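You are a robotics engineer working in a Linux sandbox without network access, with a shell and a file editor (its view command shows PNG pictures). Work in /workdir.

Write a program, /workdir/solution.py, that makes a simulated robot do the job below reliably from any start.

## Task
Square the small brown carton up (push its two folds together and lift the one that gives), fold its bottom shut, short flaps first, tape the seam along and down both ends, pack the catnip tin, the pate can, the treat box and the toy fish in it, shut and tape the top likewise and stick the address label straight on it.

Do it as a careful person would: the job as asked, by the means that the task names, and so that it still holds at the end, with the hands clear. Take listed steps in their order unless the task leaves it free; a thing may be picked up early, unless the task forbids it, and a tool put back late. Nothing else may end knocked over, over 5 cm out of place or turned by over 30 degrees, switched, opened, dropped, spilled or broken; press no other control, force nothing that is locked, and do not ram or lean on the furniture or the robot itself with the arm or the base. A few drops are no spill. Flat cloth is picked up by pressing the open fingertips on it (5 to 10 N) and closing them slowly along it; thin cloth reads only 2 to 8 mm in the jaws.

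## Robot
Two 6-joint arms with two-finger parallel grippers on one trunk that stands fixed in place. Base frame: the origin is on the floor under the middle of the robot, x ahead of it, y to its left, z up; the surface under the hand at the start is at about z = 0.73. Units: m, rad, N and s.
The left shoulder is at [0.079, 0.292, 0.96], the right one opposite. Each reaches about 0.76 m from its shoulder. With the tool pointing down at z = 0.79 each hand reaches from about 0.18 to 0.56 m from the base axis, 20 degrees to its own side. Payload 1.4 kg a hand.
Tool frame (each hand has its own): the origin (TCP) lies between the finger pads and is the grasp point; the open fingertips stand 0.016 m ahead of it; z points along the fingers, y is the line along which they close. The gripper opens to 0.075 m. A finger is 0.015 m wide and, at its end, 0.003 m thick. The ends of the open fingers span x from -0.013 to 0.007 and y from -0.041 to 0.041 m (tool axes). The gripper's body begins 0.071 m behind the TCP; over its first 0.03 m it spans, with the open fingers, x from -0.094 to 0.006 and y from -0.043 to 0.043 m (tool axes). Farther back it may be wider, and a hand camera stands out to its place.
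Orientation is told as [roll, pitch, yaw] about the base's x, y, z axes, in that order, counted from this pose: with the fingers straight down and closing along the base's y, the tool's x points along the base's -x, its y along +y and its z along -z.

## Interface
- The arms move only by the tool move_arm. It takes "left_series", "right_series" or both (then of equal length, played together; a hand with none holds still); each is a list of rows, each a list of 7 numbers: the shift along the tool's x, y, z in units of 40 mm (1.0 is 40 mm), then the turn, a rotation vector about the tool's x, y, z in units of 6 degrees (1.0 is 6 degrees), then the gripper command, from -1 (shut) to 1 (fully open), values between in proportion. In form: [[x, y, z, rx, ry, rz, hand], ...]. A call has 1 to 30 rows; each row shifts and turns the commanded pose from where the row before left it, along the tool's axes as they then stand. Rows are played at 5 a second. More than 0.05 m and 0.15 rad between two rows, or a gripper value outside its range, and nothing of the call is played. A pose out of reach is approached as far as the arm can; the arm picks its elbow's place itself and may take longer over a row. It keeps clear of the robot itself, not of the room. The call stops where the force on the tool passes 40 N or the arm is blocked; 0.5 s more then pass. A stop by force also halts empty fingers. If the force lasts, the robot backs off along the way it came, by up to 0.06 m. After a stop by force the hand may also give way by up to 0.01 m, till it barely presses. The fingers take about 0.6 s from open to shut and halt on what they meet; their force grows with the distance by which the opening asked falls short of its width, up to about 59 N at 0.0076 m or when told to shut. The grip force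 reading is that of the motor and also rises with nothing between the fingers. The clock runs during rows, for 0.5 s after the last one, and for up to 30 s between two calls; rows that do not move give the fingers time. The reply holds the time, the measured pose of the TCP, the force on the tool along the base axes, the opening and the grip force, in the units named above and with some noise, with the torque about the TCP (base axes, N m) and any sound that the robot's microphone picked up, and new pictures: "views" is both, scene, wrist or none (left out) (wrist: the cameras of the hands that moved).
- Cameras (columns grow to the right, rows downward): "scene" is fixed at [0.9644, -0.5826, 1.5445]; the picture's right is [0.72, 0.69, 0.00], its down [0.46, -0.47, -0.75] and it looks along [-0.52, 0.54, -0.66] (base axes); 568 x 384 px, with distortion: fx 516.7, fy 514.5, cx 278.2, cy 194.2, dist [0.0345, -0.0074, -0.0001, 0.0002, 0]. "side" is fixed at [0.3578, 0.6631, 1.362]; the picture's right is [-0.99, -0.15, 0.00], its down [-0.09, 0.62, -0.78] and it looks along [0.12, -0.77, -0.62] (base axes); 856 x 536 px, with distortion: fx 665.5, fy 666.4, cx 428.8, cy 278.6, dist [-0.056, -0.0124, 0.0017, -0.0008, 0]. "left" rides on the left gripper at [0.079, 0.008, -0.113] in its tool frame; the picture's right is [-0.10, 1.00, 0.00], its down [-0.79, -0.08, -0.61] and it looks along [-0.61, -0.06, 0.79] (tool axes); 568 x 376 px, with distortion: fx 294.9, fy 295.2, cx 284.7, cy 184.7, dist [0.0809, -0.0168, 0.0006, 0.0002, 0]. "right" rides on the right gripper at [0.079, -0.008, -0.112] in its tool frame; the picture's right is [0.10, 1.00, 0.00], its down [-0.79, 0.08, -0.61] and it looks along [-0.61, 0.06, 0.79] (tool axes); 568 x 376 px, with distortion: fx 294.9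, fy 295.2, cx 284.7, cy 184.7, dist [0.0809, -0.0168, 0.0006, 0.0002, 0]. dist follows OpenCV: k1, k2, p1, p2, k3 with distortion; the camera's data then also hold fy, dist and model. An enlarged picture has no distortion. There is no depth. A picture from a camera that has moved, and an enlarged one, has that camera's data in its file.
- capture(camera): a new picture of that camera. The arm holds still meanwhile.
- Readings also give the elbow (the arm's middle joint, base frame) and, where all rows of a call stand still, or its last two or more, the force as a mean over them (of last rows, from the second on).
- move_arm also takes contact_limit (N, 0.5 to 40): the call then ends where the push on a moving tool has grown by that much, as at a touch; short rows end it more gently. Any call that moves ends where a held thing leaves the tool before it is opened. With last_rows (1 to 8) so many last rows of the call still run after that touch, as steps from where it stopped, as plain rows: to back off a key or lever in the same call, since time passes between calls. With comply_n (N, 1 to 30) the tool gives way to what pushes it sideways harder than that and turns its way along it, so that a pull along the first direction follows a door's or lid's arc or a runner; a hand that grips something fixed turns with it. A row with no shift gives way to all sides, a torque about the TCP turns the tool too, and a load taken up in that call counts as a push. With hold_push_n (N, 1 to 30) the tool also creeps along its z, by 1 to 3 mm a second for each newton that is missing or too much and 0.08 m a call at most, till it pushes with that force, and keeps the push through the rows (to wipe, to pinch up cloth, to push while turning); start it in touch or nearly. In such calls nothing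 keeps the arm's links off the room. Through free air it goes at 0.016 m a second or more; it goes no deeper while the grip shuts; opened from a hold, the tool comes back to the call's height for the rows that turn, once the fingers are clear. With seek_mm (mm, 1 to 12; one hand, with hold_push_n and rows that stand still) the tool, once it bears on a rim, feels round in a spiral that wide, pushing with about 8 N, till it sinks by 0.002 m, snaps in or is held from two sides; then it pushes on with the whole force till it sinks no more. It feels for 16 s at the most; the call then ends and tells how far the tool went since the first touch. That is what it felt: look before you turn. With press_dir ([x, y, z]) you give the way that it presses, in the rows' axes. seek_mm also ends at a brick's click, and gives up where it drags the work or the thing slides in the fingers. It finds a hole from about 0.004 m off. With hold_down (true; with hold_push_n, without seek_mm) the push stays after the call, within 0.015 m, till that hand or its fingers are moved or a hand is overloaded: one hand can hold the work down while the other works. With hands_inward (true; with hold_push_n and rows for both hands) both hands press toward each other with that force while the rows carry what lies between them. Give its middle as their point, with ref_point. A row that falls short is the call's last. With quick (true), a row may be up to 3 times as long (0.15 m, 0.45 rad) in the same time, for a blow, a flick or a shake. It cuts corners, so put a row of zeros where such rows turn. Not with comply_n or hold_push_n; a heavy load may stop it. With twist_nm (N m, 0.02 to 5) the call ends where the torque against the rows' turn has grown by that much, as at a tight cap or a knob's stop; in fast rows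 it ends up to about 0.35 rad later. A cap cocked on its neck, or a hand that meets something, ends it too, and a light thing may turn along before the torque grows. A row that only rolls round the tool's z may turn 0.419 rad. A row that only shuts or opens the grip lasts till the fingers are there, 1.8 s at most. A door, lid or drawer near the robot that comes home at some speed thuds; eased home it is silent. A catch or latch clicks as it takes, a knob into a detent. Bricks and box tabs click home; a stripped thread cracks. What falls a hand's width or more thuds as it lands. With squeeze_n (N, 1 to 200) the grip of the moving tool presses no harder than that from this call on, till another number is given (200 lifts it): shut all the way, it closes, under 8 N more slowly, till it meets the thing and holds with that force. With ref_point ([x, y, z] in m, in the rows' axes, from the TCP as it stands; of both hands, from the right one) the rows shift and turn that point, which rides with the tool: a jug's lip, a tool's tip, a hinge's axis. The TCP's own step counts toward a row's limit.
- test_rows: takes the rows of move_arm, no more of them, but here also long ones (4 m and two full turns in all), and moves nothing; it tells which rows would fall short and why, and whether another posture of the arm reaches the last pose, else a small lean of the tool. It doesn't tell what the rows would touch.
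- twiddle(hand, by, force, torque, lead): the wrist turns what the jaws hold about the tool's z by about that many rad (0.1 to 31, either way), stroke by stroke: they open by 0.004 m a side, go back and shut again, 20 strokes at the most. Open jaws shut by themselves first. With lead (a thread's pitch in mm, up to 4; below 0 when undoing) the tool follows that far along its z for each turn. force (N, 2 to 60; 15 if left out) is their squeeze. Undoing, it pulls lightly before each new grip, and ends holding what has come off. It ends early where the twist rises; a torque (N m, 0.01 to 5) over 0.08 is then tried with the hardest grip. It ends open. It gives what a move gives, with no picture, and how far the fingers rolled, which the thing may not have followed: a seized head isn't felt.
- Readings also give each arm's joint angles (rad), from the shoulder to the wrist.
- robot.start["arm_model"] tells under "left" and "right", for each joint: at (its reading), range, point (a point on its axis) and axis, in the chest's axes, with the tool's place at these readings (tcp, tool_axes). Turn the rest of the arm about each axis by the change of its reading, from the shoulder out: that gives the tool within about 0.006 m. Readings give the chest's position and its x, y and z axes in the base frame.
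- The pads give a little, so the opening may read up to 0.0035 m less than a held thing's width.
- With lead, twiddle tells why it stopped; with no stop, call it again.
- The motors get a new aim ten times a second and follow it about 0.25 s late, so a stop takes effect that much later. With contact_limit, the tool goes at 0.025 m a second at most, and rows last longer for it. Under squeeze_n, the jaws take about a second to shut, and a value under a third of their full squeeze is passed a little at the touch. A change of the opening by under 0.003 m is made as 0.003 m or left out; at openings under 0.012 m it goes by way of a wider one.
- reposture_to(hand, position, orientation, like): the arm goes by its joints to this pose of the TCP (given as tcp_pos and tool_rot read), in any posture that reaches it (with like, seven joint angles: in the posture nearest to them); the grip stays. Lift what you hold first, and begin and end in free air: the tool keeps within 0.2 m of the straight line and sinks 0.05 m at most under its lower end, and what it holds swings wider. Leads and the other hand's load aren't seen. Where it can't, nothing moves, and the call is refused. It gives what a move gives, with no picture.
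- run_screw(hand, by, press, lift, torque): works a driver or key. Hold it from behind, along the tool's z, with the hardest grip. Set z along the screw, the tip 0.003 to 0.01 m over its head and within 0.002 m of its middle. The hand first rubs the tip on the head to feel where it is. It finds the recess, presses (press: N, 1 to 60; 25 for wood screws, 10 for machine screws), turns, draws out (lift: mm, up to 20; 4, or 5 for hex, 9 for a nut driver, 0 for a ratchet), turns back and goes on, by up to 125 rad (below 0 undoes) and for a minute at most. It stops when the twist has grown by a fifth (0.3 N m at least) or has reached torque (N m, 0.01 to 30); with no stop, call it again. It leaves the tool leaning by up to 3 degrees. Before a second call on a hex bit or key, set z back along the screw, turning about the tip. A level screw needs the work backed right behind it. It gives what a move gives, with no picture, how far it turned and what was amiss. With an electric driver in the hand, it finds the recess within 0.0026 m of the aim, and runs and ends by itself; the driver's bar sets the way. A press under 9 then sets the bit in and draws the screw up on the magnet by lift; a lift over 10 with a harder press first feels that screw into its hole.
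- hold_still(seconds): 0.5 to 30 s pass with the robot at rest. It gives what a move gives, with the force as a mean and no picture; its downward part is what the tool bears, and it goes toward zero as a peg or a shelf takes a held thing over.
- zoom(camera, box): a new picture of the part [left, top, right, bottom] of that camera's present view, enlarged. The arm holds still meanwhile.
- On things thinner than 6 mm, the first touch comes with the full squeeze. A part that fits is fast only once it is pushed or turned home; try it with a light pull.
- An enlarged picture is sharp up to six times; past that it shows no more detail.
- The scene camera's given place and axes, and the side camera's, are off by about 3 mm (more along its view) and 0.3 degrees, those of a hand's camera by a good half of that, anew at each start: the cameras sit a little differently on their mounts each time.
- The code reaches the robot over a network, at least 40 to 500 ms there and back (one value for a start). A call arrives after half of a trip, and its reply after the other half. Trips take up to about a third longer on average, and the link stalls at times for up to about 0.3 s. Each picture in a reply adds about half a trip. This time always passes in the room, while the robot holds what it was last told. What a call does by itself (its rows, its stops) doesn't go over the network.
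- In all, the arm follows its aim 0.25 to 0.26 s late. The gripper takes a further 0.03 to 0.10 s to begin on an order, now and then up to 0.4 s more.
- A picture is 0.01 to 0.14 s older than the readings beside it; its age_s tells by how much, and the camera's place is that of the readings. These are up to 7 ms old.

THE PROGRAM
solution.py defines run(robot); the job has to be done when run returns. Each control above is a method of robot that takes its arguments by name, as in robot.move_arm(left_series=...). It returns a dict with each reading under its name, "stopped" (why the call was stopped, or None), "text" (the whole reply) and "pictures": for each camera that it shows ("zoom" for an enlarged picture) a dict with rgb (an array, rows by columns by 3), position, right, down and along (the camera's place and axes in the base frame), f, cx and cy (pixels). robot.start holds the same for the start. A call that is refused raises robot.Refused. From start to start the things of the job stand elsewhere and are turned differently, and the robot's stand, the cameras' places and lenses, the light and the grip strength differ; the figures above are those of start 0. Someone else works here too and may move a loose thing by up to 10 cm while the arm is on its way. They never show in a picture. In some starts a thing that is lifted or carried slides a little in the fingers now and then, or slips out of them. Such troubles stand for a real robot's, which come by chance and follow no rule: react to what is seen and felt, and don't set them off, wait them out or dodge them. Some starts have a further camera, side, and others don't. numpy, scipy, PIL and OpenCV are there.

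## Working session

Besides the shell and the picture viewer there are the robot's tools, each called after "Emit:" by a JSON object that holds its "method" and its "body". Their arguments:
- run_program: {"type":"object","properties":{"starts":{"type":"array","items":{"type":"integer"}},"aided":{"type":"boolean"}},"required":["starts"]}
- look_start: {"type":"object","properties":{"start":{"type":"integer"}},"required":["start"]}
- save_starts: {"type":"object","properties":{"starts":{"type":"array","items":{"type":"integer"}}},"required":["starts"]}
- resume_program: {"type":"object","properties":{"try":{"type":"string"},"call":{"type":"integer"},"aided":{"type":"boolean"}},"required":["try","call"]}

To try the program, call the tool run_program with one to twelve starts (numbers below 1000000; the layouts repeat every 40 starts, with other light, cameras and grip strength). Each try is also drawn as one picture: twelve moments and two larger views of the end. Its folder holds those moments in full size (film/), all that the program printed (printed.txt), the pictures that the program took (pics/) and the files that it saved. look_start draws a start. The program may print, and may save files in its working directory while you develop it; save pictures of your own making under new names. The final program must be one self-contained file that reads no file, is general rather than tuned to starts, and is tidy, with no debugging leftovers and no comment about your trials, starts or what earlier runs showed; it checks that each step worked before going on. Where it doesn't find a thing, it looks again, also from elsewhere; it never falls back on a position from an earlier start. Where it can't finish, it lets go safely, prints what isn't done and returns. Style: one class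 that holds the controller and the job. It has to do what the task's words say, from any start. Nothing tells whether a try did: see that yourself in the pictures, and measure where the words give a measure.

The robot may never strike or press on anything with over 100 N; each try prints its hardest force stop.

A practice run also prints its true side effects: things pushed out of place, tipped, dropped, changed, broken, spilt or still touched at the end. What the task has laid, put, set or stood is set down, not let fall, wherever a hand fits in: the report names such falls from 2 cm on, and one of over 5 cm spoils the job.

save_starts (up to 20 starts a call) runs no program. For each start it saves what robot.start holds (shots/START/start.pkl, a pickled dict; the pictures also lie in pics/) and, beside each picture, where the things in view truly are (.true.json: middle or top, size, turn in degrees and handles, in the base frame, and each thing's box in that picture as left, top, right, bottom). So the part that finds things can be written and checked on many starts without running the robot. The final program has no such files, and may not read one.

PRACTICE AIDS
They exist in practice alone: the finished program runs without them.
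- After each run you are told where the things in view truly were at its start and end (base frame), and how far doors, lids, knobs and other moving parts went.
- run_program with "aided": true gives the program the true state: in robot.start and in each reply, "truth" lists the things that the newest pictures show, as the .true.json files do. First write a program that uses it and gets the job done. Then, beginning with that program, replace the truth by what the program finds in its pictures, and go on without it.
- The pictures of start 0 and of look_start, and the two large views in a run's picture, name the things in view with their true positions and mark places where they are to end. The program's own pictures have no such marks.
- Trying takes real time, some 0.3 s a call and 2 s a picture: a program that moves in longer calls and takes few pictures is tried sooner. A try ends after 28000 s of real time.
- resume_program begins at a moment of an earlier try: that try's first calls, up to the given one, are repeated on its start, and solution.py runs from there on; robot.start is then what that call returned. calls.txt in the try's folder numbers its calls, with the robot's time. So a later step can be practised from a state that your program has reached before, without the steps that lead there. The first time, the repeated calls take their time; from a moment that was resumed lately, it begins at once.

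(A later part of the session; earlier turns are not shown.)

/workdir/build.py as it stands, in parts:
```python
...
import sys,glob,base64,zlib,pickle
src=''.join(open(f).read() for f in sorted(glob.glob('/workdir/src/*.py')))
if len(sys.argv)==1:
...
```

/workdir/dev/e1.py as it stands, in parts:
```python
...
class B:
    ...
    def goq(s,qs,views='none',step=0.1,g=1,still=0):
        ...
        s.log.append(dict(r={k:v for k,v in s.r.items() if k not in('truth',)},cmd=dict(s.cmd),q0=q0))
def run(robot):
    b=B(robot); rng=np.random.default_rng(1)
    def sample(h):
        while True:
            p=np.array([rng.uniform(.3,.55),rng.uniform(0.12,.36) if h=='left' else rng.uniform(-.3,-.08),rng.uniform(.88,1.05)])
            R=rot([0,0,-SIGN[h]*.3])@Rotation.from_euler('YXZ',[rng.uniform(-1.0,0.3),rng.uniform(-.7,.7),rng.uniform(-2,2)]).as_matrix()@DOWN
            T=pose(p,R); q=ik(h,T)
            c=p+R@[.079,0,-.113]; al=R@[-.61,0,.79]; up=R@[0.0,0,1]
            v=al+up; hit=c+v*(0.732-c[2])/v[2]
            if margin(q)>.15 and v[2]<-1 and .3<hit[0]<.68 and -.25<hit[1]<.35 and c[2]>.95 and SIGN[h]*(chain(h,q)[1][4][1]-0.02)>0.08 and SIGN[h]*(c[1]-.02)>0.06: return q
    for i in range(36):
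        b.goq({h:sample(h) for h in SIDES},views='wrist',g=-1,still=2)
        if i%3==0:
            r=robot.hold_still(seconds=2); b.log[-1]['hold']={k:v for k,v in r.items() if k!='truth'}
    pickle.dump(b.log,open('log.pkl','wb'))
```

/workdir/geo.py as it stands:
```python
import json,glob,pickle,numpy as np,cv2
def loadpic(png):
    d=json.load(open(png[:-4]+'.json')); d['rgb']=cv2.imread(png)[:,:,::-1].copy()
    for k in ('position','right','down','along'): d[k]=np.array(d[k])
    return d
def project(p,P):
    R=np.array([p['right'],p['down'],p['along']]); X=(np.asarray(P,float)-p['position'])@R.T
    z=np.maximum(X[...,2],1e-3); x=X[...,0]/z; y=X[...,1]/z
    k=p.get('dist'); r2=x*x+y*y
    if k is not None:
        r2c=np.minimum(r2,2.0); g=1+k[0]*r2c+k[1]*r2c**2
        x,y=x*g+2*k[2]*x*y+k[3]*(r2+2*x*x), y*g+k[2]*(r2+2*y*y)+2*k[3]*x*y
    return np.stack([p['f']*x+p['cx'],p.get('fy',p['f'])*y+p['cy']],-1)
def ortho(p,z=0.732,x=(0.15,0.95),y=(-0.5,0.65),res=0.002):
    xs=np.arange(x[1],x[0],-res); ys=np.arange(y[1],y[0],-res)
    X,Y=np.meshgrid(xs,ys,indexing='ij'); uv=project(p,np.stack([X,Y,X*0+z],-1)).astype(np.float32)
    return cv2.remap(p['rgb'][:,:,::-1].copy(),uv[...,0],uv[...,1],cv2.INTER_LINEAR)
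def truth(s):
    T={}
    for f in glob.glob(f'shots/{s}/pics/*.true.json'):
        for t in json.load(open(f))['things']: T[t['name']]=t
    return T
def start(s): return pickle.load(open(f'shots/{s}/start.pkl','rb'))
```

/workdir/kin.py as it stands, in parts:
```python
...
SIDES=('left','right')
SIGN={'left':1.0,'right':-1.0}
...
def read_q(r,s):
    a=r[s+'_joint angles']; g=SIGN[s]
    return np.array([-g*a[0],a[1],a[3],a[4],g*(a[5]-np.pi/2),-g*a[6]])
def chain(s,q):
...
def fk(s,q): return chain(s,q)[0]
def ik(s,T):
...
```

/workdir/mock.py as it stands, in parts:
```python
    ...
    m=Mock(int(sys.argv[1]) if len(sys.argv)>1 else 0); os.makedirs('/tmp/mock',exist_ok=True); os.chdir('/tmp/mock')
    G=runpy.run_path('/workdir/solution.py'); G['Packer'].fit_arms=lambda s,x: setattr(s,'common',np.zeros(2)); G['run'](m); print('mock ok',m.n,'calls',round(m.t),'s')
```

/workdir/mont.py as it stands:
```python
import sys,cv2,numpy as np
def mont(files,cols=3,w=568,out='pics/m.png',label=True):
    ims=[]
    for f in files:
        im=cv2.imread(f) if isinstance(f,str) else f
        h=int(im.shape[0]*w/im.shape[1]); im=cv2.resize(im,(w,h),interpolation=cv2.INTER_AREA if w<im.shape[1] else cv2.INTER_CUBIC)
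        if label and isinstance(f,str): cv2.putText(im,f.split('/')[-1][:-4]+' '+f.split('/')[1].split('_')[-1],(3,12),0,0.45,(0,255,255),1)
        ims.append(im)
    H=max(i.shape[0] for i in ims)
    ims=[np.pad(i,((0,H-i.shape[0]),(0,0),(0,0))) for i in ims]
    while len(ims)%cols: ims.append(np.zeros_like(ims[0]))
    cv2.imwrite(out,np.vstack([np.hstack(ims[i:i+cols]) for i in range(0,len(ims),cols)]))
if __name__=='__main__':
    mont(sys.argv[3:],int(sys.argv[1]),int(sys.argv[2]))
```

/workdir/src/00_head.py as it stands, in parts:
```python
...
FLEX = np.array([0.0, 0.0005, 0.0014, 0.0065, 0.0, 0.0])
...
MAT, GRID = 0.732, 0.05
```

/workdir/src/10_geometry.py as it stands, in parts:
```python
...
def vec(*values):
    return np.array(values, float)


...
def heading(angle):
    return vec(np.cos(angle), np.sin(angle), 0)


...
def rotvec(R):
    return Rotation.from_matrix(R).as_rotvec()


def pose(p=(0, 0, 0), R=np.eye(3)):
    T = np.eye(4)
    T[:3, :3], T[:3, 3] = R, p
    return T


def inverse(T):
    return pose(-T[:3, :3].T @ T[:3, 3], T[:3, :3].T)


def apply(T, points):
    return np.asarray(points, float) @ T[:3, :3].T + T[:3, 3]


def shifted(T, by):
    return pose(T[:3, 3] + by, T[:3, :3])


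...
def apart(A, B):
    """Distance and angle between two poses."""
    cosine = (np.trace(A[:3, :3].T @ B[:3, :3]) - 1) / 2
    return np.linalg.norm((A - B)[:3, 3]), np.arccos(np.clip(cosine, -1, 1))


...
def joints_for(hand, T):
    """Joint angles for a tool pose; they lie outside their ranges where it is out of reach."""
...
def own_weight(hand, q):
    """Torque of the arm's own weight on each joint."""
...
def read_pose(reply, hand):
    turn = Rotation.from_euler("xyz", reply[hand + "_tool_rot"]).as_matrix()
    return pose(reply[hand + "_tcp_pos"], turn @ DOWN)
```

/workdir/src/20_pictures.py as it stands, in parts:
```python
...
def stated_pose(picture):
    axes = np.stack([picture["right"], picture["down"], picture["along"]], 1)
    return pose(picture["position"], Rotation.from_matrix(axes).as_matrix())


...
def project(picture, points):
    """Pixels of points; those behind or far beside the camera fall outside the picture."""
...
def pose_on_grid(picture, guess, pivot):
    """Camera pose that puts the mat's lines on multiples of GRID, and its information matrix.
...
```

View /workdir/pics/m.png

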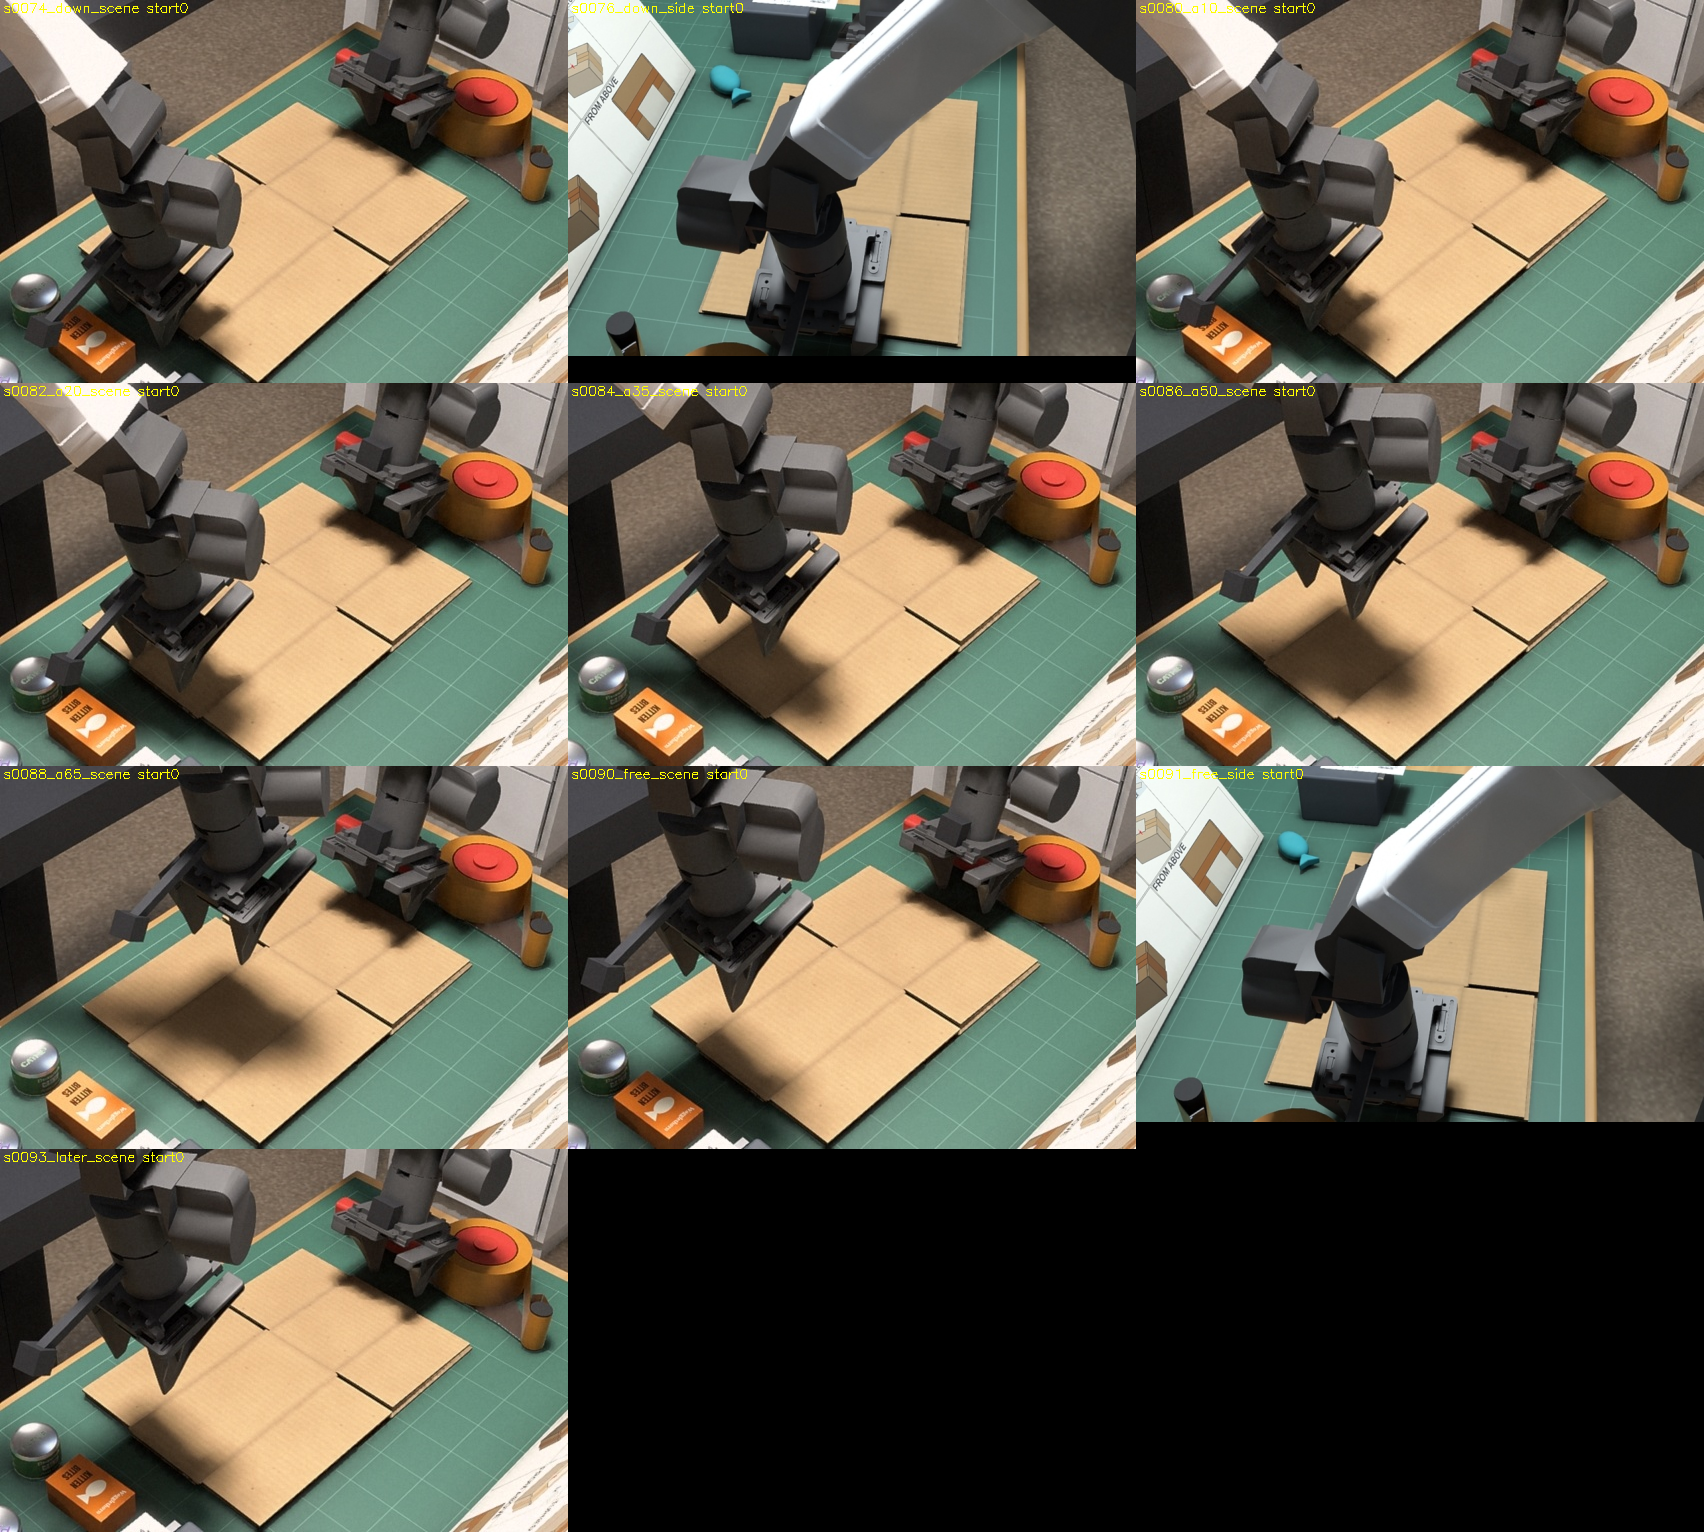

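```bash
cd /workdir; cat > lib.py <<'E'
import glob,pickle
exec(''.join(open(f).read() for f in sorted(glob.glob('/workdir/src/*.py'))))
from mont import mont
np.set_printoptions(precision=3,suppress=True,linewidth=220)
def load(f): return pickle.load(open(f,'rb'))
def plane_view(p,origin,u,v,size,res,tick=0.01):
    """picture of the plane origin+a*u+b*v (a right, b up), with tick marks"""
    a=np.arange(size[0],size[1],res); b=np.arange(size[3],size[2],-res)
    P=vec(*origin)+a[None,:,None]*vec(*u)+b[:,None,None]*vec(*v); uv=project(p,P).astype(np.float32)
    im=cv2.remap(p['rgb'][:,:,::-1].copy(),uv[...,0],uv[...,1],cv2.INTER_CUBIC)
    if tick:
        for i in np.arange(np.ceil(size[0]/tick),size[1]/tick):
            for j in np.arange(np.ceil(size[2]/tick),size[3]/tick):
                c=(int(round((i*tick-size[0])/res)),int(round((size[3]-j*tick)/res))); cv2.circle(im,c,1 if (i%5 or j%5) else 3,(255,0,0),-1)
                if i%5==0 and j%5==0: cv2.putText(im,'%d,%d'%(round(i*tick*1000),round(j*tick*1000)),(c[0]+3,c[1]-3),0,.4,(255,255,255),1)
    return im
E
python3 -c "
from lib import *
R='runs/007_start0/'
g=[load(R+'p_gunz%d.pkl'%i) for i in range(3)]; h=[load(R+'p_hand%d.pkl'%i) for i in range(2)]
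u=heading(np.radians(2)); v=heading(np.radians(92)); o=lambda z:(.391,.323,z)
ims=[plane_view(g[0],o(.789),u,v,(.17,.27,-.06,.03),.00018),plane_view(g[0],o(.734),u,v,(.17,.27,-.06,.03),.00018),plane_view(g[1],o(.785),u,v,(.03,.26,-.09,.11),.0004),plane_view(g[2],o(.776),u,v,(-.1,.13,-.1,.1),.0004)]
T=h[0]['tool']; ims.append(plane_view(h[0],apply(T,(0,-.04,0)),-T[:3,0],-T[:3,2],(-.13,.12,-.03,.2),.00045))
T=h[1]['tool']; ims.append(plane_view(h[1],apply(T,(0,0,0)),-T[:3,1],-T[:3,2],(-.12,.13,-.03,.2),.00045))
for i in (4,5): ims[i]=(255*(ims[i]/255.)**.6).astype(np.uint8)
mont(ims,3,560)
"
```

```text
(no output)
```

View /workdir/pics/m.png

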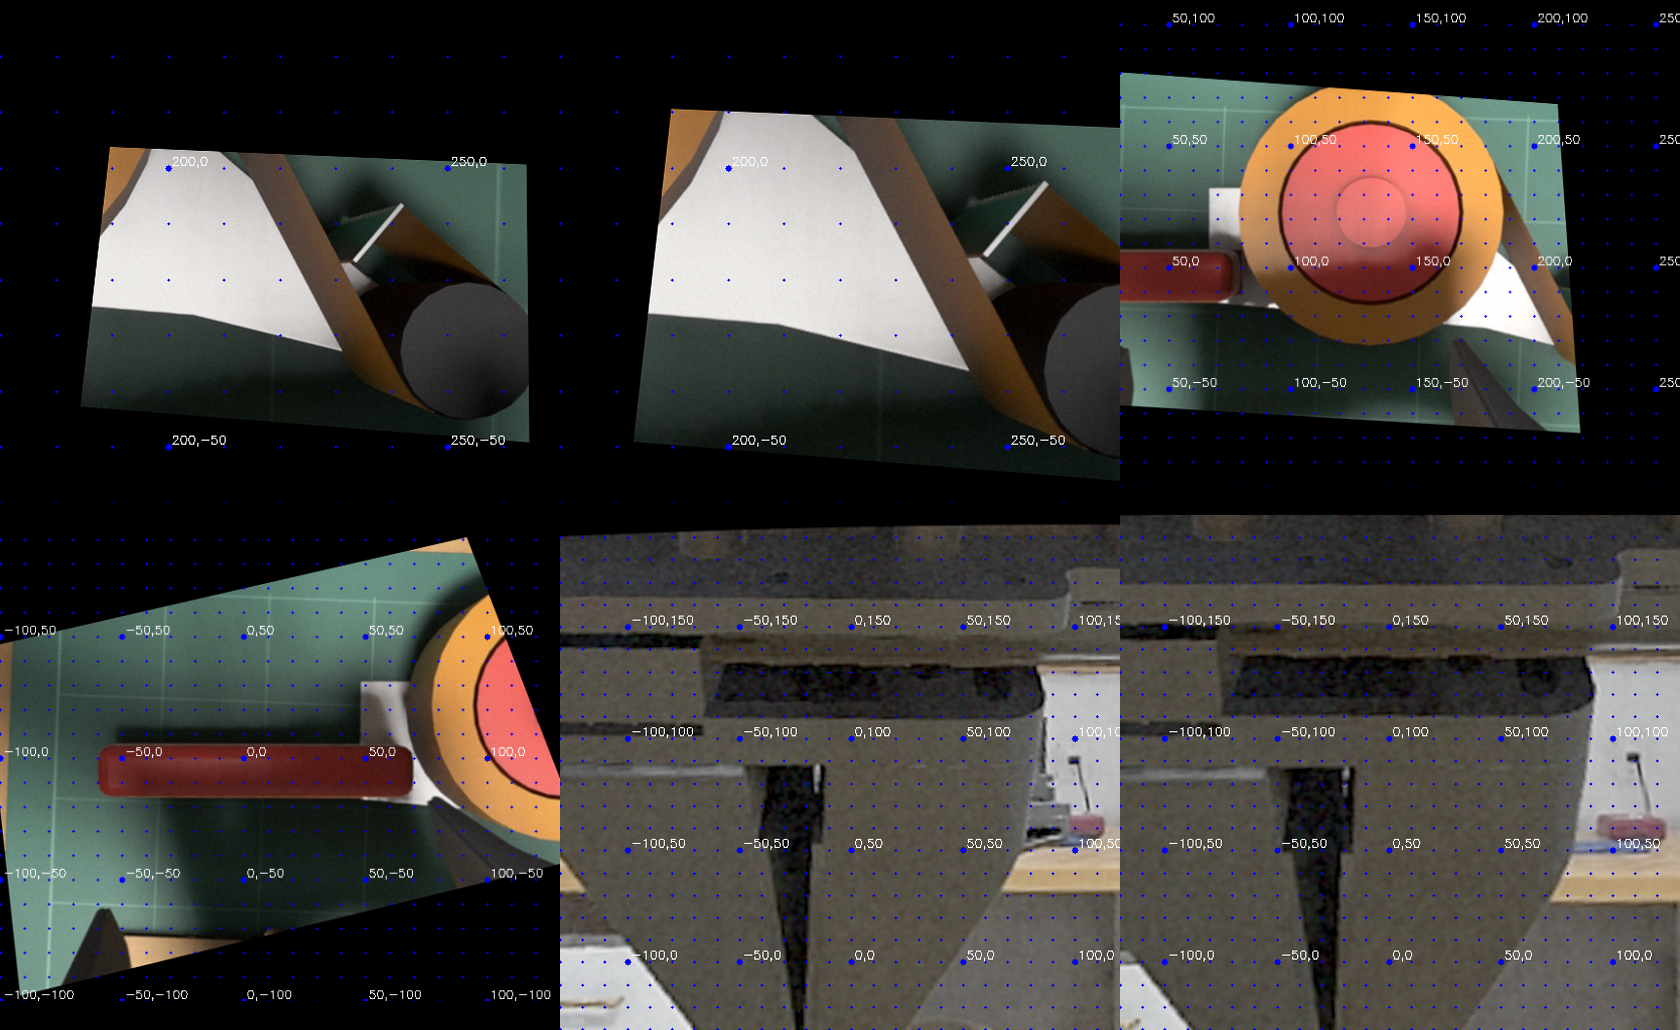

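```bash
cd /workdir; python3 -c "
from lib import *
R='runs/007_start0/'
for i in range(3):
    p=load(R+'p_gun%d.pkl'%i); z=load(R+'p_gunz%d.pkl'%i)
    f=pose_on_grid(p,p['pose'],p['pose'][:3,3]); print((f[0]-p['pose'])[:3,3]*1000,rotvec(f[0][:3,:3]@p['pose'][:3,:3].T),apart(stated_pose(p),stated_pose(z)),z['f'],z['cx'],z['cy'])
for p in load(R+'p_survey.pkl'):
    f=pose_on_grid(p,p['pose'],p['pose'][:3,3]); print(p['camera'],f and ((f[0]-p['pose'])[:3,3]*1000,rotvec(f[0][:3,:3]@p['pose'][:3,:3].T)))
L=load(R+'log.pkl')
for l in L:
    if l['n'] in (32,33,34,35,36,37,39,40,41,42,43,44) or 62<=l['n']<=72:
        h='left' if l['n']<60 else 'right'; q=joints_for(h,read_pose(l['r'],h)); print(l['n'],((joints_for(h,l['cmd'][h])-l['goal'][h])*1000).round(),((q-l['goal'][h])*1000).round())
"
```

```text
[-15.035  -5.882  -3.086] [ 0.003  0.015 -0.012] (np.float64(0.0), np.float64(0.0)) 1405.2 244.9 642.6
[-2.086  0.049 -0.51 ] [-0.002  0.004 -0.001] (np.float64(0.0), np.float64(2.1073424255447017e-08)) 653.8 274.9 394.9
[1.37  1.625 0.794] [-0.004  0.001  0.003] (np.float64(0.0), np.float64(0.0)) 654.0 268.4 390.7
left (array([-0.248, -0.614,  0.343]), array([ 0.001,  0.   , -0.001]))
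right (array([49.214,  0.335,  0.253]), array([ 0.001, -0.   ,  0.002]))
left (array([ 0.063,  0.241, -0.584]), array([-0.001,  0.001, -0.   ]))
right (array([50.233,  0.143, -0.314]), array([0.   , 0.001, 0.   ]))
left (array([0.486, 0.185, 0.334]), array([ 0.002, -0.001,  0.   ]))
right (array([ 1.497, 50.25 ,  0.179]), array([-0.001,  0.001,  0.   ]))
left (array([-7.95 , -1.041, -0.915]), array([-0.001, -0.001, -0.004]))
right (array([-0.332,  0.055,  0.421]), array([-0.003, -0.001, -0.003]))
left (array([-0.786,  0.082, -1.954]), array([ 0.003, -0.002,  0.   ]))
right (array([ 0.043, -0.782, -0.262]), array([-0.   , -0.001,  0.   ]))
left (array([50.026,  1.076,  1.059]), array([-0.004,  0.003,  0.   ]))
right None
left (array([49.91 ,  0.429, -0.051]), array([-0.005,  0.   ,  0.002]))
right None
left (array([0.703, 1.052, 1.432]), array([ 0.   , -0.001,  0.002]))
right None
32 [  8. -15.  13.  12. -11.  10.] [ 2. -0. 21. -6. -0. -1.]
33 [  9. -16. -32.  19. -11.  12.] [ 3. -1.  4.  3. -2.  2.]
34 [  9. -17. -38.  19. -11.  12.] [  4.   1. -21.  10.  -1.   3.]
35 [  9. -19.   8. -12. -11.  12.] [ 5.  0. 11. -8. -2.  3.]
36 [  9. -21. -28.  17. -11.  12.] [  6.   1. -15.   5.  -2.   6.]
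37 [  9. -21. -28.  17. -11.  12.] [  6.  -1. -13.   2.  -2.   7.]
39 [ -8. -15.  13. -12. -11. -10.] [-1. 14.  7. -3.  3. 20.]
40 [-11. -30. -19. -12. -15. -31.] [ -2.  -4.  -2.  -6.  -8. -14.]
41 [-11. -30. -19.  16.  15.   1.] [ -7.  -6.  -2.  -1.  -4. -12.]
42 [  9.   4. -19.  19.  20.  14.] [ 4. -5. -1.  1. -0.  3.]
43 [  9.  11. -19.  19.  21.  14.] [ 5. -3. -2.  5.  5.  4.]
44 [  9.  11. -19.  19.  21.  14.] [ 5. -5.  0.  2.  6.  5.]
62 [  8.  15. -13. -11. -11.  10.] [  2. -11.  11.  -4.  -1.  -1.]
63 [  8.  15.  13. -11. -11.  10.] [ 4. -5. 13. -3. -3.  1.]
64 [  8.  22. -25. -11. -11.  10.] [ 6. -2. -6. -5. -4.  8.]
65 [  8.  25.   6.  15. -11. -16.] [ 7.  7. -6.  1. -5. -4.]
66 [-12. -11.  13.  15.  15.   7.] [-0.  5.  6.  6.  3. -2.]
67 [-14. -17. -18. -13.  15.  10.] [-6.  6. -3.  2.  4.  6.]
68 [-14.  13.   8. -13.  15.  10.] [-6. -2. -8.  2.  6.  6.]
69 [-14.  16.  17. -17. -12. -14.] [-6. -2. 12. -9. -3.  1.]
70 [  5.  20. -20.  14. -12. -15.] [ -1.   1. -11.   2.  -3.  -7.]
71 [  9.  20.  16.  14. -12.  10.] [ 3.  4. -8. 10. -4. -1.]
72 [ 10.  20.  25. -17.  14.  12.] [3. 5. 7. 1. 3. 2.]
```

```bash
cd /workdir; python3 -c "
from lib import *
import kin
R='runs/007_start0/'
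L=load(R+'log.pkl')
for l in L:
    if l['n'] in (8,11,14,30,37): print(l['n'],joints_for('left',read_pose(l['r'],'left')),kin.read_q(l['r'],'left'),l['r']['left_torque'])
D=load('dev/cal.pkl')[('006_start0','left')]; Q=np.array([joints_for('left',l['T']) for l in D]); print(Q.min(0),Q.max(0),Q[:,1:4].sum(1).min(),Q[:,1:4].sum(1).max())
S=load(R+'p_survey.pkl'); ims=[]
for p in (S[6],load(R+'p_gun0.pkl'),S[11],S[15]):
    im=p['rgb'][:,:,::-1].copy()
    for u,v in project(p,np.array([(x,y,MAT) for x in np.arange(.3,.9,.05) for y in np.arange(-.3,.41,.05)])): cv2.circle(im,(int(round(u)),int(round(v))),2,(0,0,255),-1)
    ims.append(im)
mont(ims,2,700)
"
```

```text
8 [-0.179  0.093  1.696  0.759 -0.447  1.322] [-0.18   0.094  1.695  0.761 -0.449  1.323] [0.02, 0.06, 0.08]
11 [-0.15   0.776  1.042  1.42  -0.332  0.244] [-0.148  0.777  1.038  1.421 -0.334  0.244] [-0.1, -0.33, -0.01]
14 [-0.077  0.113  1.945  0.936 -0.486 -1.29 ] [-0.077  0.113  1.946  0.935 -0.485 -1.29 ] [0.09, -0.02, -0.03]
30 [-0.243  1.127  0.696  1.147  0.388  1.284] [-0.243  1.126  0.698  1.145  0.389  1.285] [0.02, -0.02, -0.02]
37 [-0.207  0.697  1.24   1.192  0.345  1.325] [-0.208  0.698  1.237  1.194  0.345  1.323] [0.01, -0.01, 0.0]
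[-0.66  -0.378  1.307  0.017 -1.035 -1.658] [0.482 0.641 2.543 1.364 0.382 1.475] 2.4926074970201224 3.3089675984004563
```

View /workdir/pics/m.png

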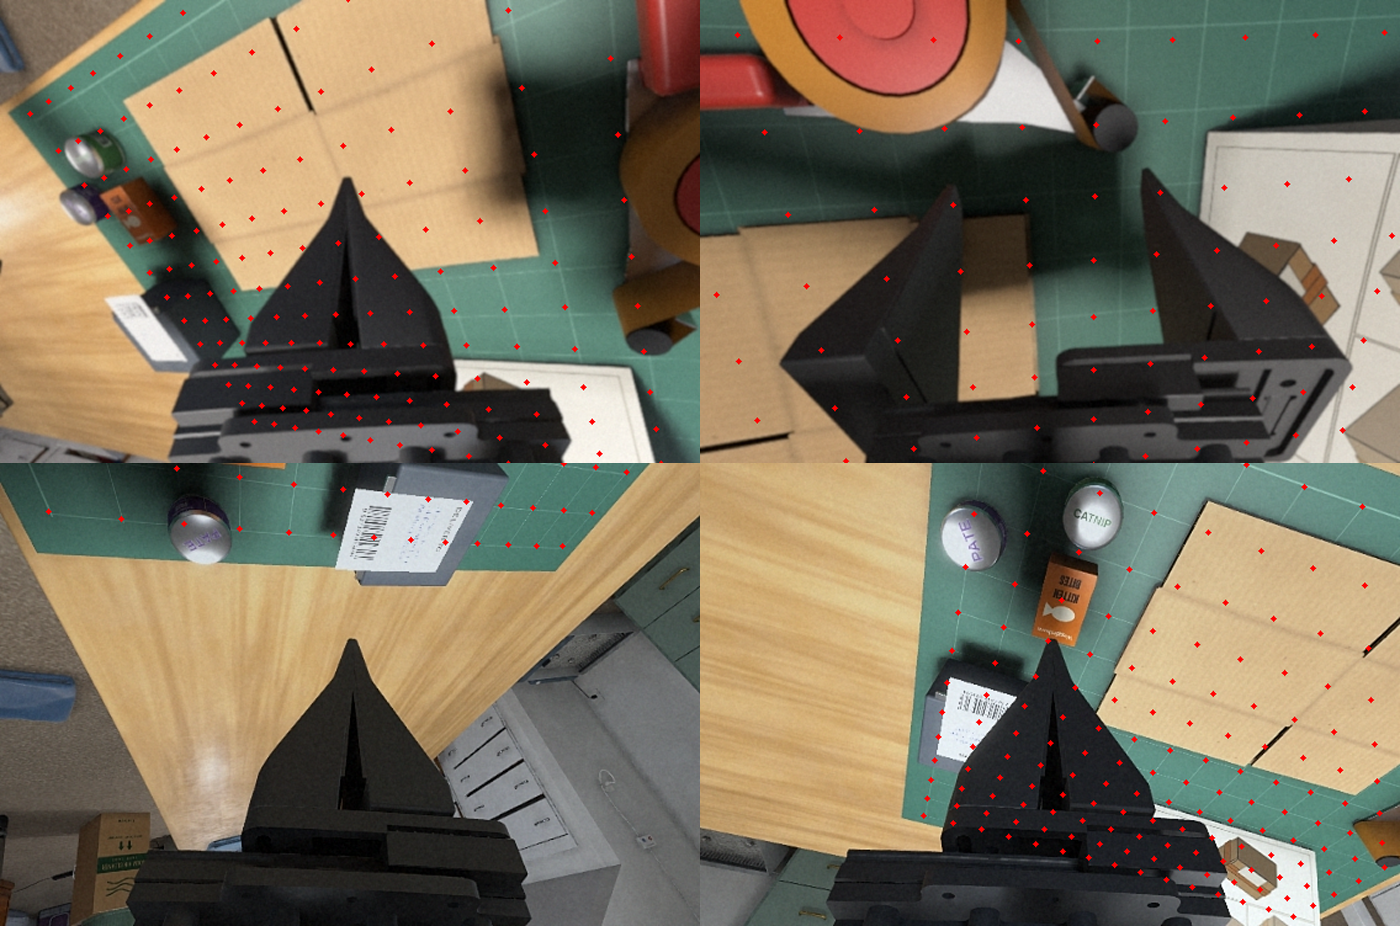

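```bash
cd /workdir; python3 - <<'E'
s=open('dev/e1.py').read()
s=s[:s.index('def run')]+'''
def run(robot):
    b=B(robot); rng=np.random.default_rng(2)
    U,V=np.meshgrid(np.linspace(-.9,.9,9),np.linspace(-.6,.2,5)); k=(abs(U)>.3)|(V<-.15); RAY=np.c_[U[k],V[k],np.ones(k.sum())]@np.array([[0,1,0],[-.79,0,-.61],[-.61,0,.79]])
    def safe(h,q):
        T,P,A=chain(h,q); pts=np.array([T[:3,3]+T[:3,:3]@v for v in ([0,0,.016],[.1,0,-.12],[-.1,0,-.08],[-.04,0,-.2])])
        return pts[:,2].min()>.835 and pts[:,0].max()<.69 and pts[:,0].min()>.22 and (SIGN[h]*(pts[:,1]-.02)).min()>.04
    def sample(h,i):
        q0=ik(h,b.cmd[h])
        for _ in range(200000):
            q=rng.uniform([-.8,-.3,.5,-1.2,-1.45,-1.95],[.8,1.5,2.7,1.45,1.45,1.95])
            if i%2==0: q[2]=rng.uniform(.45,1.3)
            if not safe(h,q): continue
            T=fk(h,q); R=T[:3,:3]; c=T[:3,3]+R@[.079,0,-.113]; D=RAY@R.T; H=c+D*((.732-c[2])/np.minimum(D[:,2],-1e-3))[:,None]
            on=(H[:,0]>.3)&(H[:,0]<.71)&(H[:,1]>-.3)&(H[:,1]<.4)&~((H[:,0]<.59)&(H[:,0]>.33)&(H[:,1]>-.12)&(H[:,1]<.25))
            if on.mean()>.3 and .89<c[2]<1.15 and all(safe(h,q0+(q-q0)*t) for t in np.linspace(.1,1,10)): return q
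        return q0
    for i in range(30):
        b.goq({h:sample(h,i) for h in SIDES},views='wrist',g=-1,still=2)
    q={h:np.array([0,.5,1.7,.7,.2,.3]) for h in SIDES}
    b.goq({h:ik(h,b.cmd[h])-[0,.3,0,0,0,0] for h in SIDES},g=-1); b.goq(q,g=-1)
    for d in [.004]*20+[-.004]*25+[0]*3+[.01]*8+[-.01]*8+[.03,-.03]*3+[.02,-.02]*2:
        for h in q: q[h]=q[h]+d
        b.goq(q,g=-1)
    pickle.dump(b.log,open('log.pkl','wb'))
'''
open('dev/e1b.py','w').write(s)
E
cat kin.py dev/e1b.py > solution.py; sed -i "s/G\['Packer'\].fit_arms=/G.get('Packer',Mock).fit_arms=/" mock.py; time python3 mock.py
```

```text
mock ok 115 calls 257 s
real	0m2.063s
user	0m2.229s
sys	0m0.036s
```

Emit:
{"method": "run_program", "body": {"starts": [0]}}

```text
start 0: the program ran to its end; ended at 248 s after 115 calls; force stops 0; side effects: none; picture: runs/008_start0/film.png
truly, at the start (base frame, m): small brown carton middle [0.46, 0.14, 0.734], turned -90.0 degrees; catnip tin middle [0.368, -0.196, 0.75], turned 91.0 degrees; small brown carton inside top [0.415, 0.14, 0.81], turned -90.0 degrees; pate can middle [0.418, -0.288, 0.747], turned -147.0 degrees; treat box middle [0.448, -0.195, 0.748], turned -87.0 degrees; toy fish middle [0.657, -0.101, 0.743], turned -46.0 degrees; address label middle [0.59, -0.24, 0.807], turned -90.0 degrees; small brown carton left bottom flap middle [0.375, 0.17, 0.74], turned to 0.0 degrees (shut 90.0, open 0.0); small brown carton front bottom flap middle [0.371, 0.14, 0.734], turned to 0.0 degrees (shut 90.0, open 0.0); small brown carton left wall middle [0.46, 0.17, 0.74], turned to 2.0 degrees (shut 90.0, open 0.0); small brown carton back bottom flap middle [0.371, -0.01, 0.743], turned to 0.0 degrees (shut 90.0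, open 0.0); small brown carton left top flap middle [0.545, 0.17, 0.74], turned to 0.0 degrees (shut 90.0, open 0.0); small brown carton front top flap middle [0.549, 0.14, 0.734], turned to 0.0 degrees (shut 90.0, open 0.0); small brown carton back wall middle [0.46, -0.01, 0.743], turned to 178.0 degrees (shut 90.0, open 0.0); small brown carton right bottom flap middle [0.375, -0.04, 0.736], turned to -0.0 degrees (shut 90.0, open 0.0); red tape gun middle [0.489, 0.344, 0.761], turned 2.0 degrees
truly, at the end (base frame, m): small brown carton middle [0.46, 0.14, 0.734], turned -90.0 degrees; catnip tin middle [0.368, -0.196, 0.75], turned 91.0 degrees; small brown carton inside top [0.415, 0.14, 0.81], turned -90.0 degrees; pate can middle [0.418, -0.288, 0.747], turned -147.0 degrees; treat box middle [0.448, -0.195, 0.748], turned -87.0 degrees; toy fish middle [0.657, -0.101, 0.743], turned -46.0 degrees; address label middle [0.59, -0.24, 0.807], turned -90.0 degrees; red tape gun middle [0.489, 0.344, 0.761], turned 2.0 degrees; label feeder middle [0.616, -0.24, 0.769], turned -90.0 degrees; small brown carton left wall middle [0.46, 0.17, 0.74], turned to 2.0 degrees (shut 90.0, open 0.0); small brown carton left bottom flap middle [0.375, 0.17, 0.74], turned to 0.0 degrees (shut 90.0, open 0.0); small brown carton left top flap middle [0.545, 0.17, 0.74], turned to 0.0 degrees (shut 90.0, open 0.0); small brown carton front bottom flap middle [0.371, 0.14, 0.734], turned to 0.0 degrees (shut 90.0, open 0.0); small brown carton front top flap middle [0.549, 0.14, 0.734], turned to 0.0 degrees (shut 90.0, open 0.0); small brown carton right wall middle [0.46, -0.04, 0.736], turned to 2.0 degrees (shut 90.0, open 0.0); small brown carton right bottom flap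 middle [0.375, -0.04, 0.736], turned to -0.0 degrees (shut 90.0, open 0.0)
truly, parts that move: small brown carton left bottom flap turns from 90 (shut) to 0 (open) degrees: 0 at the start, 0 to 0 on the way, 0 at the end; small brown carton front bottom flap turns from 90 (shut) to 0 (open) degrees: 0 at the start, 0 to 0 on the way, 0 at the end; small brown carton left wall turns from 90 (shut) to 0 (open) degrees: 2 at the start, 2 to 2 on the way, 2 at the end; small brown carton back bottom flap turns from 90 (shut) to 0 (open) degrees: 0 at the start, 0 to 0 on the way, 0 at the end; small brown carton left top flap turns from 90 (shut) to 0 (open) degrees: 0 at the start, 0 to 0 on the way, 0 at the end; small brown carton front top flap turns from 90 (shut) to 0 (open) degrees: 0 at the start, 0 to 0 on the way, 0 at the end; small brown carton back wall turns from 90 (shut) to 0 (open) degrees: 178 at the start, 178 to 178 on the way, 178 at the end; small brown carton right bottom flap turns from 90 (shut) to 0 (open) degrees: -0 at the start, -0 to -0 on the way, -0 at the end
```

```bash
cd /workdir; cat > dev/a4.py <<'E'
import sys; sys.path.insert(0,'/workdir')
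from lib import *
np.set_printoptions(precision=1)
L=load('runs/008_start0/log.pkl'); D=load('dev/cal.pkl'); out={}
OFF={'left':vec(4,-8,3,90.6,-10.7,-35.4)/1000,'right':vec(.9,-5,-7,-58,-18,-4.5)/1000}
for h in HANDS:
    o=[dict(T=l['T'],C=l['C'],Ct=shifted(l['Ct'],vec(-.005,0,0)),H=l['H'],S=np.tanh((joints_for(h,l['cmd'])-l['q0'])/.05)) for l in D['006_start0',h]]
    rows=[]
    for l in L[:30]:
        p=l['r']['pictures'][h]; T=read_pose(l['r'],h); C=stated_pose(p); q=joints_for(h,T); M=chain(h,q+OFF[h]+FLEX*own_weight(h,q))[0]
        G=pose(T[:3,3],M[:3,:3])@inverse(T)@C; f=pose_on_grid(p,shifted(G,vec(-.005,-.003,0)),T[:3,3])
        if not f: continue
        Tt=f[0]@inverse(C)@T; o.append(dict(T=T,C=C,Ct=f[0],H=f[1],S=np.tanh((joints_for(h,l['cmd'][h])-l['q0'][h])/.05)))
        rows.append((q[2],q,(Tt-M)[:3,3]*1000,rotvec(Tt[:3,:3]@M[:3,:3].T)*1000,((joints_for(h,shifted(Tt,vec(.005,0,0)))-q)*1000).round()))
    out[h]=o
    if h=='left':
        for r in sorted(rows,key=lambda r:r[0]): print(*r[1:])
pickle.dump(out,open('dev/cal2.pkl','wb'))
im=np.full((900,1500,3),255,np.uint8)
for k,h in enumerate(HANDS):
    C=np.array([joints_for(h,l['cmd'][h]) for l in L[31:]]); Q=np.array([joints_for(h,read_pose(l['r'],h)) for l in L[31:]])
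    for j in range(6):
        for A,c in ((C,(0,0,255)),(Q,(255,0,0))):
            P=np.c_[np.arange(len(A))*6+10+500*(j%3),200+225*(2*k+j//3)-(A[:,j]-C[0,j]+.02)*1700].astype(np.int32); cv2.polylines(im,[P],0,c,1)
            for p in P: cv2.circle(im,tuple(p.tolist()),2,c,-1)
cv2.imwrite('pics/m.png',im)
E
python3 dev/a4.py
```

```text
[ 0.2  1.1  0.6  1.1 -0.5 -1.4] [ -1.  -11.   -8.7] [ -4.3  19.  -14.1] [-18.  57. -71. 132.  -9. -44.]
[-0.2  0.8  0.7  1.3 -0.2  0.6] [53.1 -7.  -5.9] [ 2.9  5.1 -3.6] [   15.   669. -1240.   682.   -12.   -20.]
[-0.3  1.   0.7  1.4  0.2 -0.9] [ 2.6 -4.8 -6. ] [12.3  4.9 -4. ] [  -5.   84. -128.  153.   -1.  -41.]
[-0.2  1.   0.8  1.4  0.2  1.4] [  5.2 -10.5  -6.4] [-2.4  6.2 -9.5] [ -12.  102. -166.  169.  -15.  -41.]
[0.  1.  1.  1.2 0.6 0.1] [10.3 -7.9 -4.3] [-2.1  5.9 -8.5] [ -13.   97. -159.  174.  -13.  -45.]
[ 0.2  0.8  1.   1.3 -0.3  1.8] [10.3 -6.8 -4.7] [-8.1  3.4  0.2] [ -13.   83. -126.  141.  -20.  -52.]
[-0.1  0.7  1.1  0.9 -0.2 -0.1] [11.6 -1.9 -5.3] [5.1 3.4 0.3] [   3.   92. -131.  147.   -6.  -36.]
[-0.1  0.8  1.1  1.4 -0.1 -0.5] [ 9.9 -2.  -7.1] [ 2.3  3.  -2.8] [   2.   84. -118.  134.   -9.  -35.]
[ 0.3  0.9  1.1  1.3 -0.4 -0.3] [11.3 -5.6 -5.1] [ 1.6  5.2 -8.6] [ -20.   78. -121.  137.  -12.  -53.]
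[ 0.3  0.7  1.1  0.8 -0.3 -1.9] [10.2 -3.8 -6.3] [-6.1 12.3 -1.1] [ -11.   79. -109.  142.   -8.  -50.]
[ 0.4  0.9  1.2  1.1 -1.1  0.4] [15.8 -6.  -5.2] [-0.2  5.8 -1.6] [ -24.   74. -111.   91.   -9.  -92.]
[ 0.4  0.8  1.3  1.3 -0.7 -1.4] [13.4 -6.3 -4.7] [-3.3  6.9 -8.8] [ -26.   73. -110.  122.  -17.  -63.]
[-0.1  0.9  1.3  1.1 -0.6 -1.7] [10.2 -2.8 -4.5] [ 6.2  8.1 -5.3] [  -2.   79. -130.  154.   -5.  -38.]
[ 0.3  0.8  1.3  1.3 -0.7 -1.3] [12.7 -5.2 -4.5] [-1.4  5.1 -9. ] [ -20.   76. -114.  129.  -15.  -54.]
[-0.1  0.6  1.3  1.   0.1  1.4] [17.7 -6.4 -3.6] [-7.6  1.1 -2.7] [  -5.  102. -145.  145.  -17.  -43.]
[ 0.1  0.7  1.3  0.8 -0.4  1.4] [15.1 -6.  -3.6] [-4.3  1.5  0.2] [ -11.   87. -129.  140.  -11.  -52.]
[ 0.3  0.7  1.3  1.2 -0.7  0.6] [19.3 -3.5 -5.6] [-1.4  2.2 -0.7] [ -22.   91. -126.  115.  -15.  -68.]
[-0.2  0.5  1.4  1.2 -0.2  0.2] [19.6  0.4 -6.1] [ 6.1 -2.7  2.3] [  17.  100. -130.  129.   -3.  -26.]
[ 0.1  0.7  1.4  1.  -0.2  0.6] [17.6 -2.  -5.3] [-4.1  4.2  5.5] [  -4.   98. -140.  143.  -15.  -49.]
[-0.5  0.6  1.5  1.3  0.3  0.9] [19.7 -2.6 -6.1] [ 3.4 -4.   3.8] [  28.   91. -122.  119.    1.  -17.]
[-0.1  0.4  1.8  0.8 -0.   1.2] [18.6 -2.4 -5.3] [-6.2 -0.3  6.1] [   9.   87. -104.  115.  -17.  -37.]
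[-0.   0.5  1.8  0.7  0.5 -1.7] [16.7 -3.7 -5.4] [-3.6 12.5 -1.7] [  -1.   90. -115.  140.  -14.  -40.]
[ 0.8  0.7  1.9  0.6 -1.2 -0.7] [19.8 -6.7 -6.7] [-10.1  10.6  -4.5] [ -59.   22.  -12.  -62.  -20. -206.]
[-0.4  0.6  2.  -0.6  0.9  1.1] [20.6 -0.8 -4.6] [ 2.2  1.7 -6.5] [  27.   70. -102.  116.  -34.   -7.]
[ 0.8  0.4  2.1  0.6 -1.  -1.8] [18.  -6.9 -6.6] [-12.6   9.5  -3.4] [ -58.   37.  -20.   -1.  -11. -147.]
[-0.1  0.2  2.2  1.   0.4 -1. ] [18.6 -1.3 -4.1] [-9.8  2.9 -1.3] [ 11.  85. -86.  92. -18. -24.]
[ 0.2  0.1  2.2  0.3 -0.6  0.3] [20.8 -2.7 -5.1] [-0.   5.6  3.2] [-18.  93. -81.  78.   1. -64.]
[ 0.1 -0.   2.2  0.6 -0.3  1.1] [20.2 -3.8 -4.6] [-1.7  0.9 -0.2] [-17.  94. -69.  68.  -6. -57.]
[ 0.3  0.1  2.4  0.9 -0.5 -1.8] [17.5 -2.2 -4.1] [-7.8  9.8  0.8] [-30.  82. -74.  79. -26. -71.]
```

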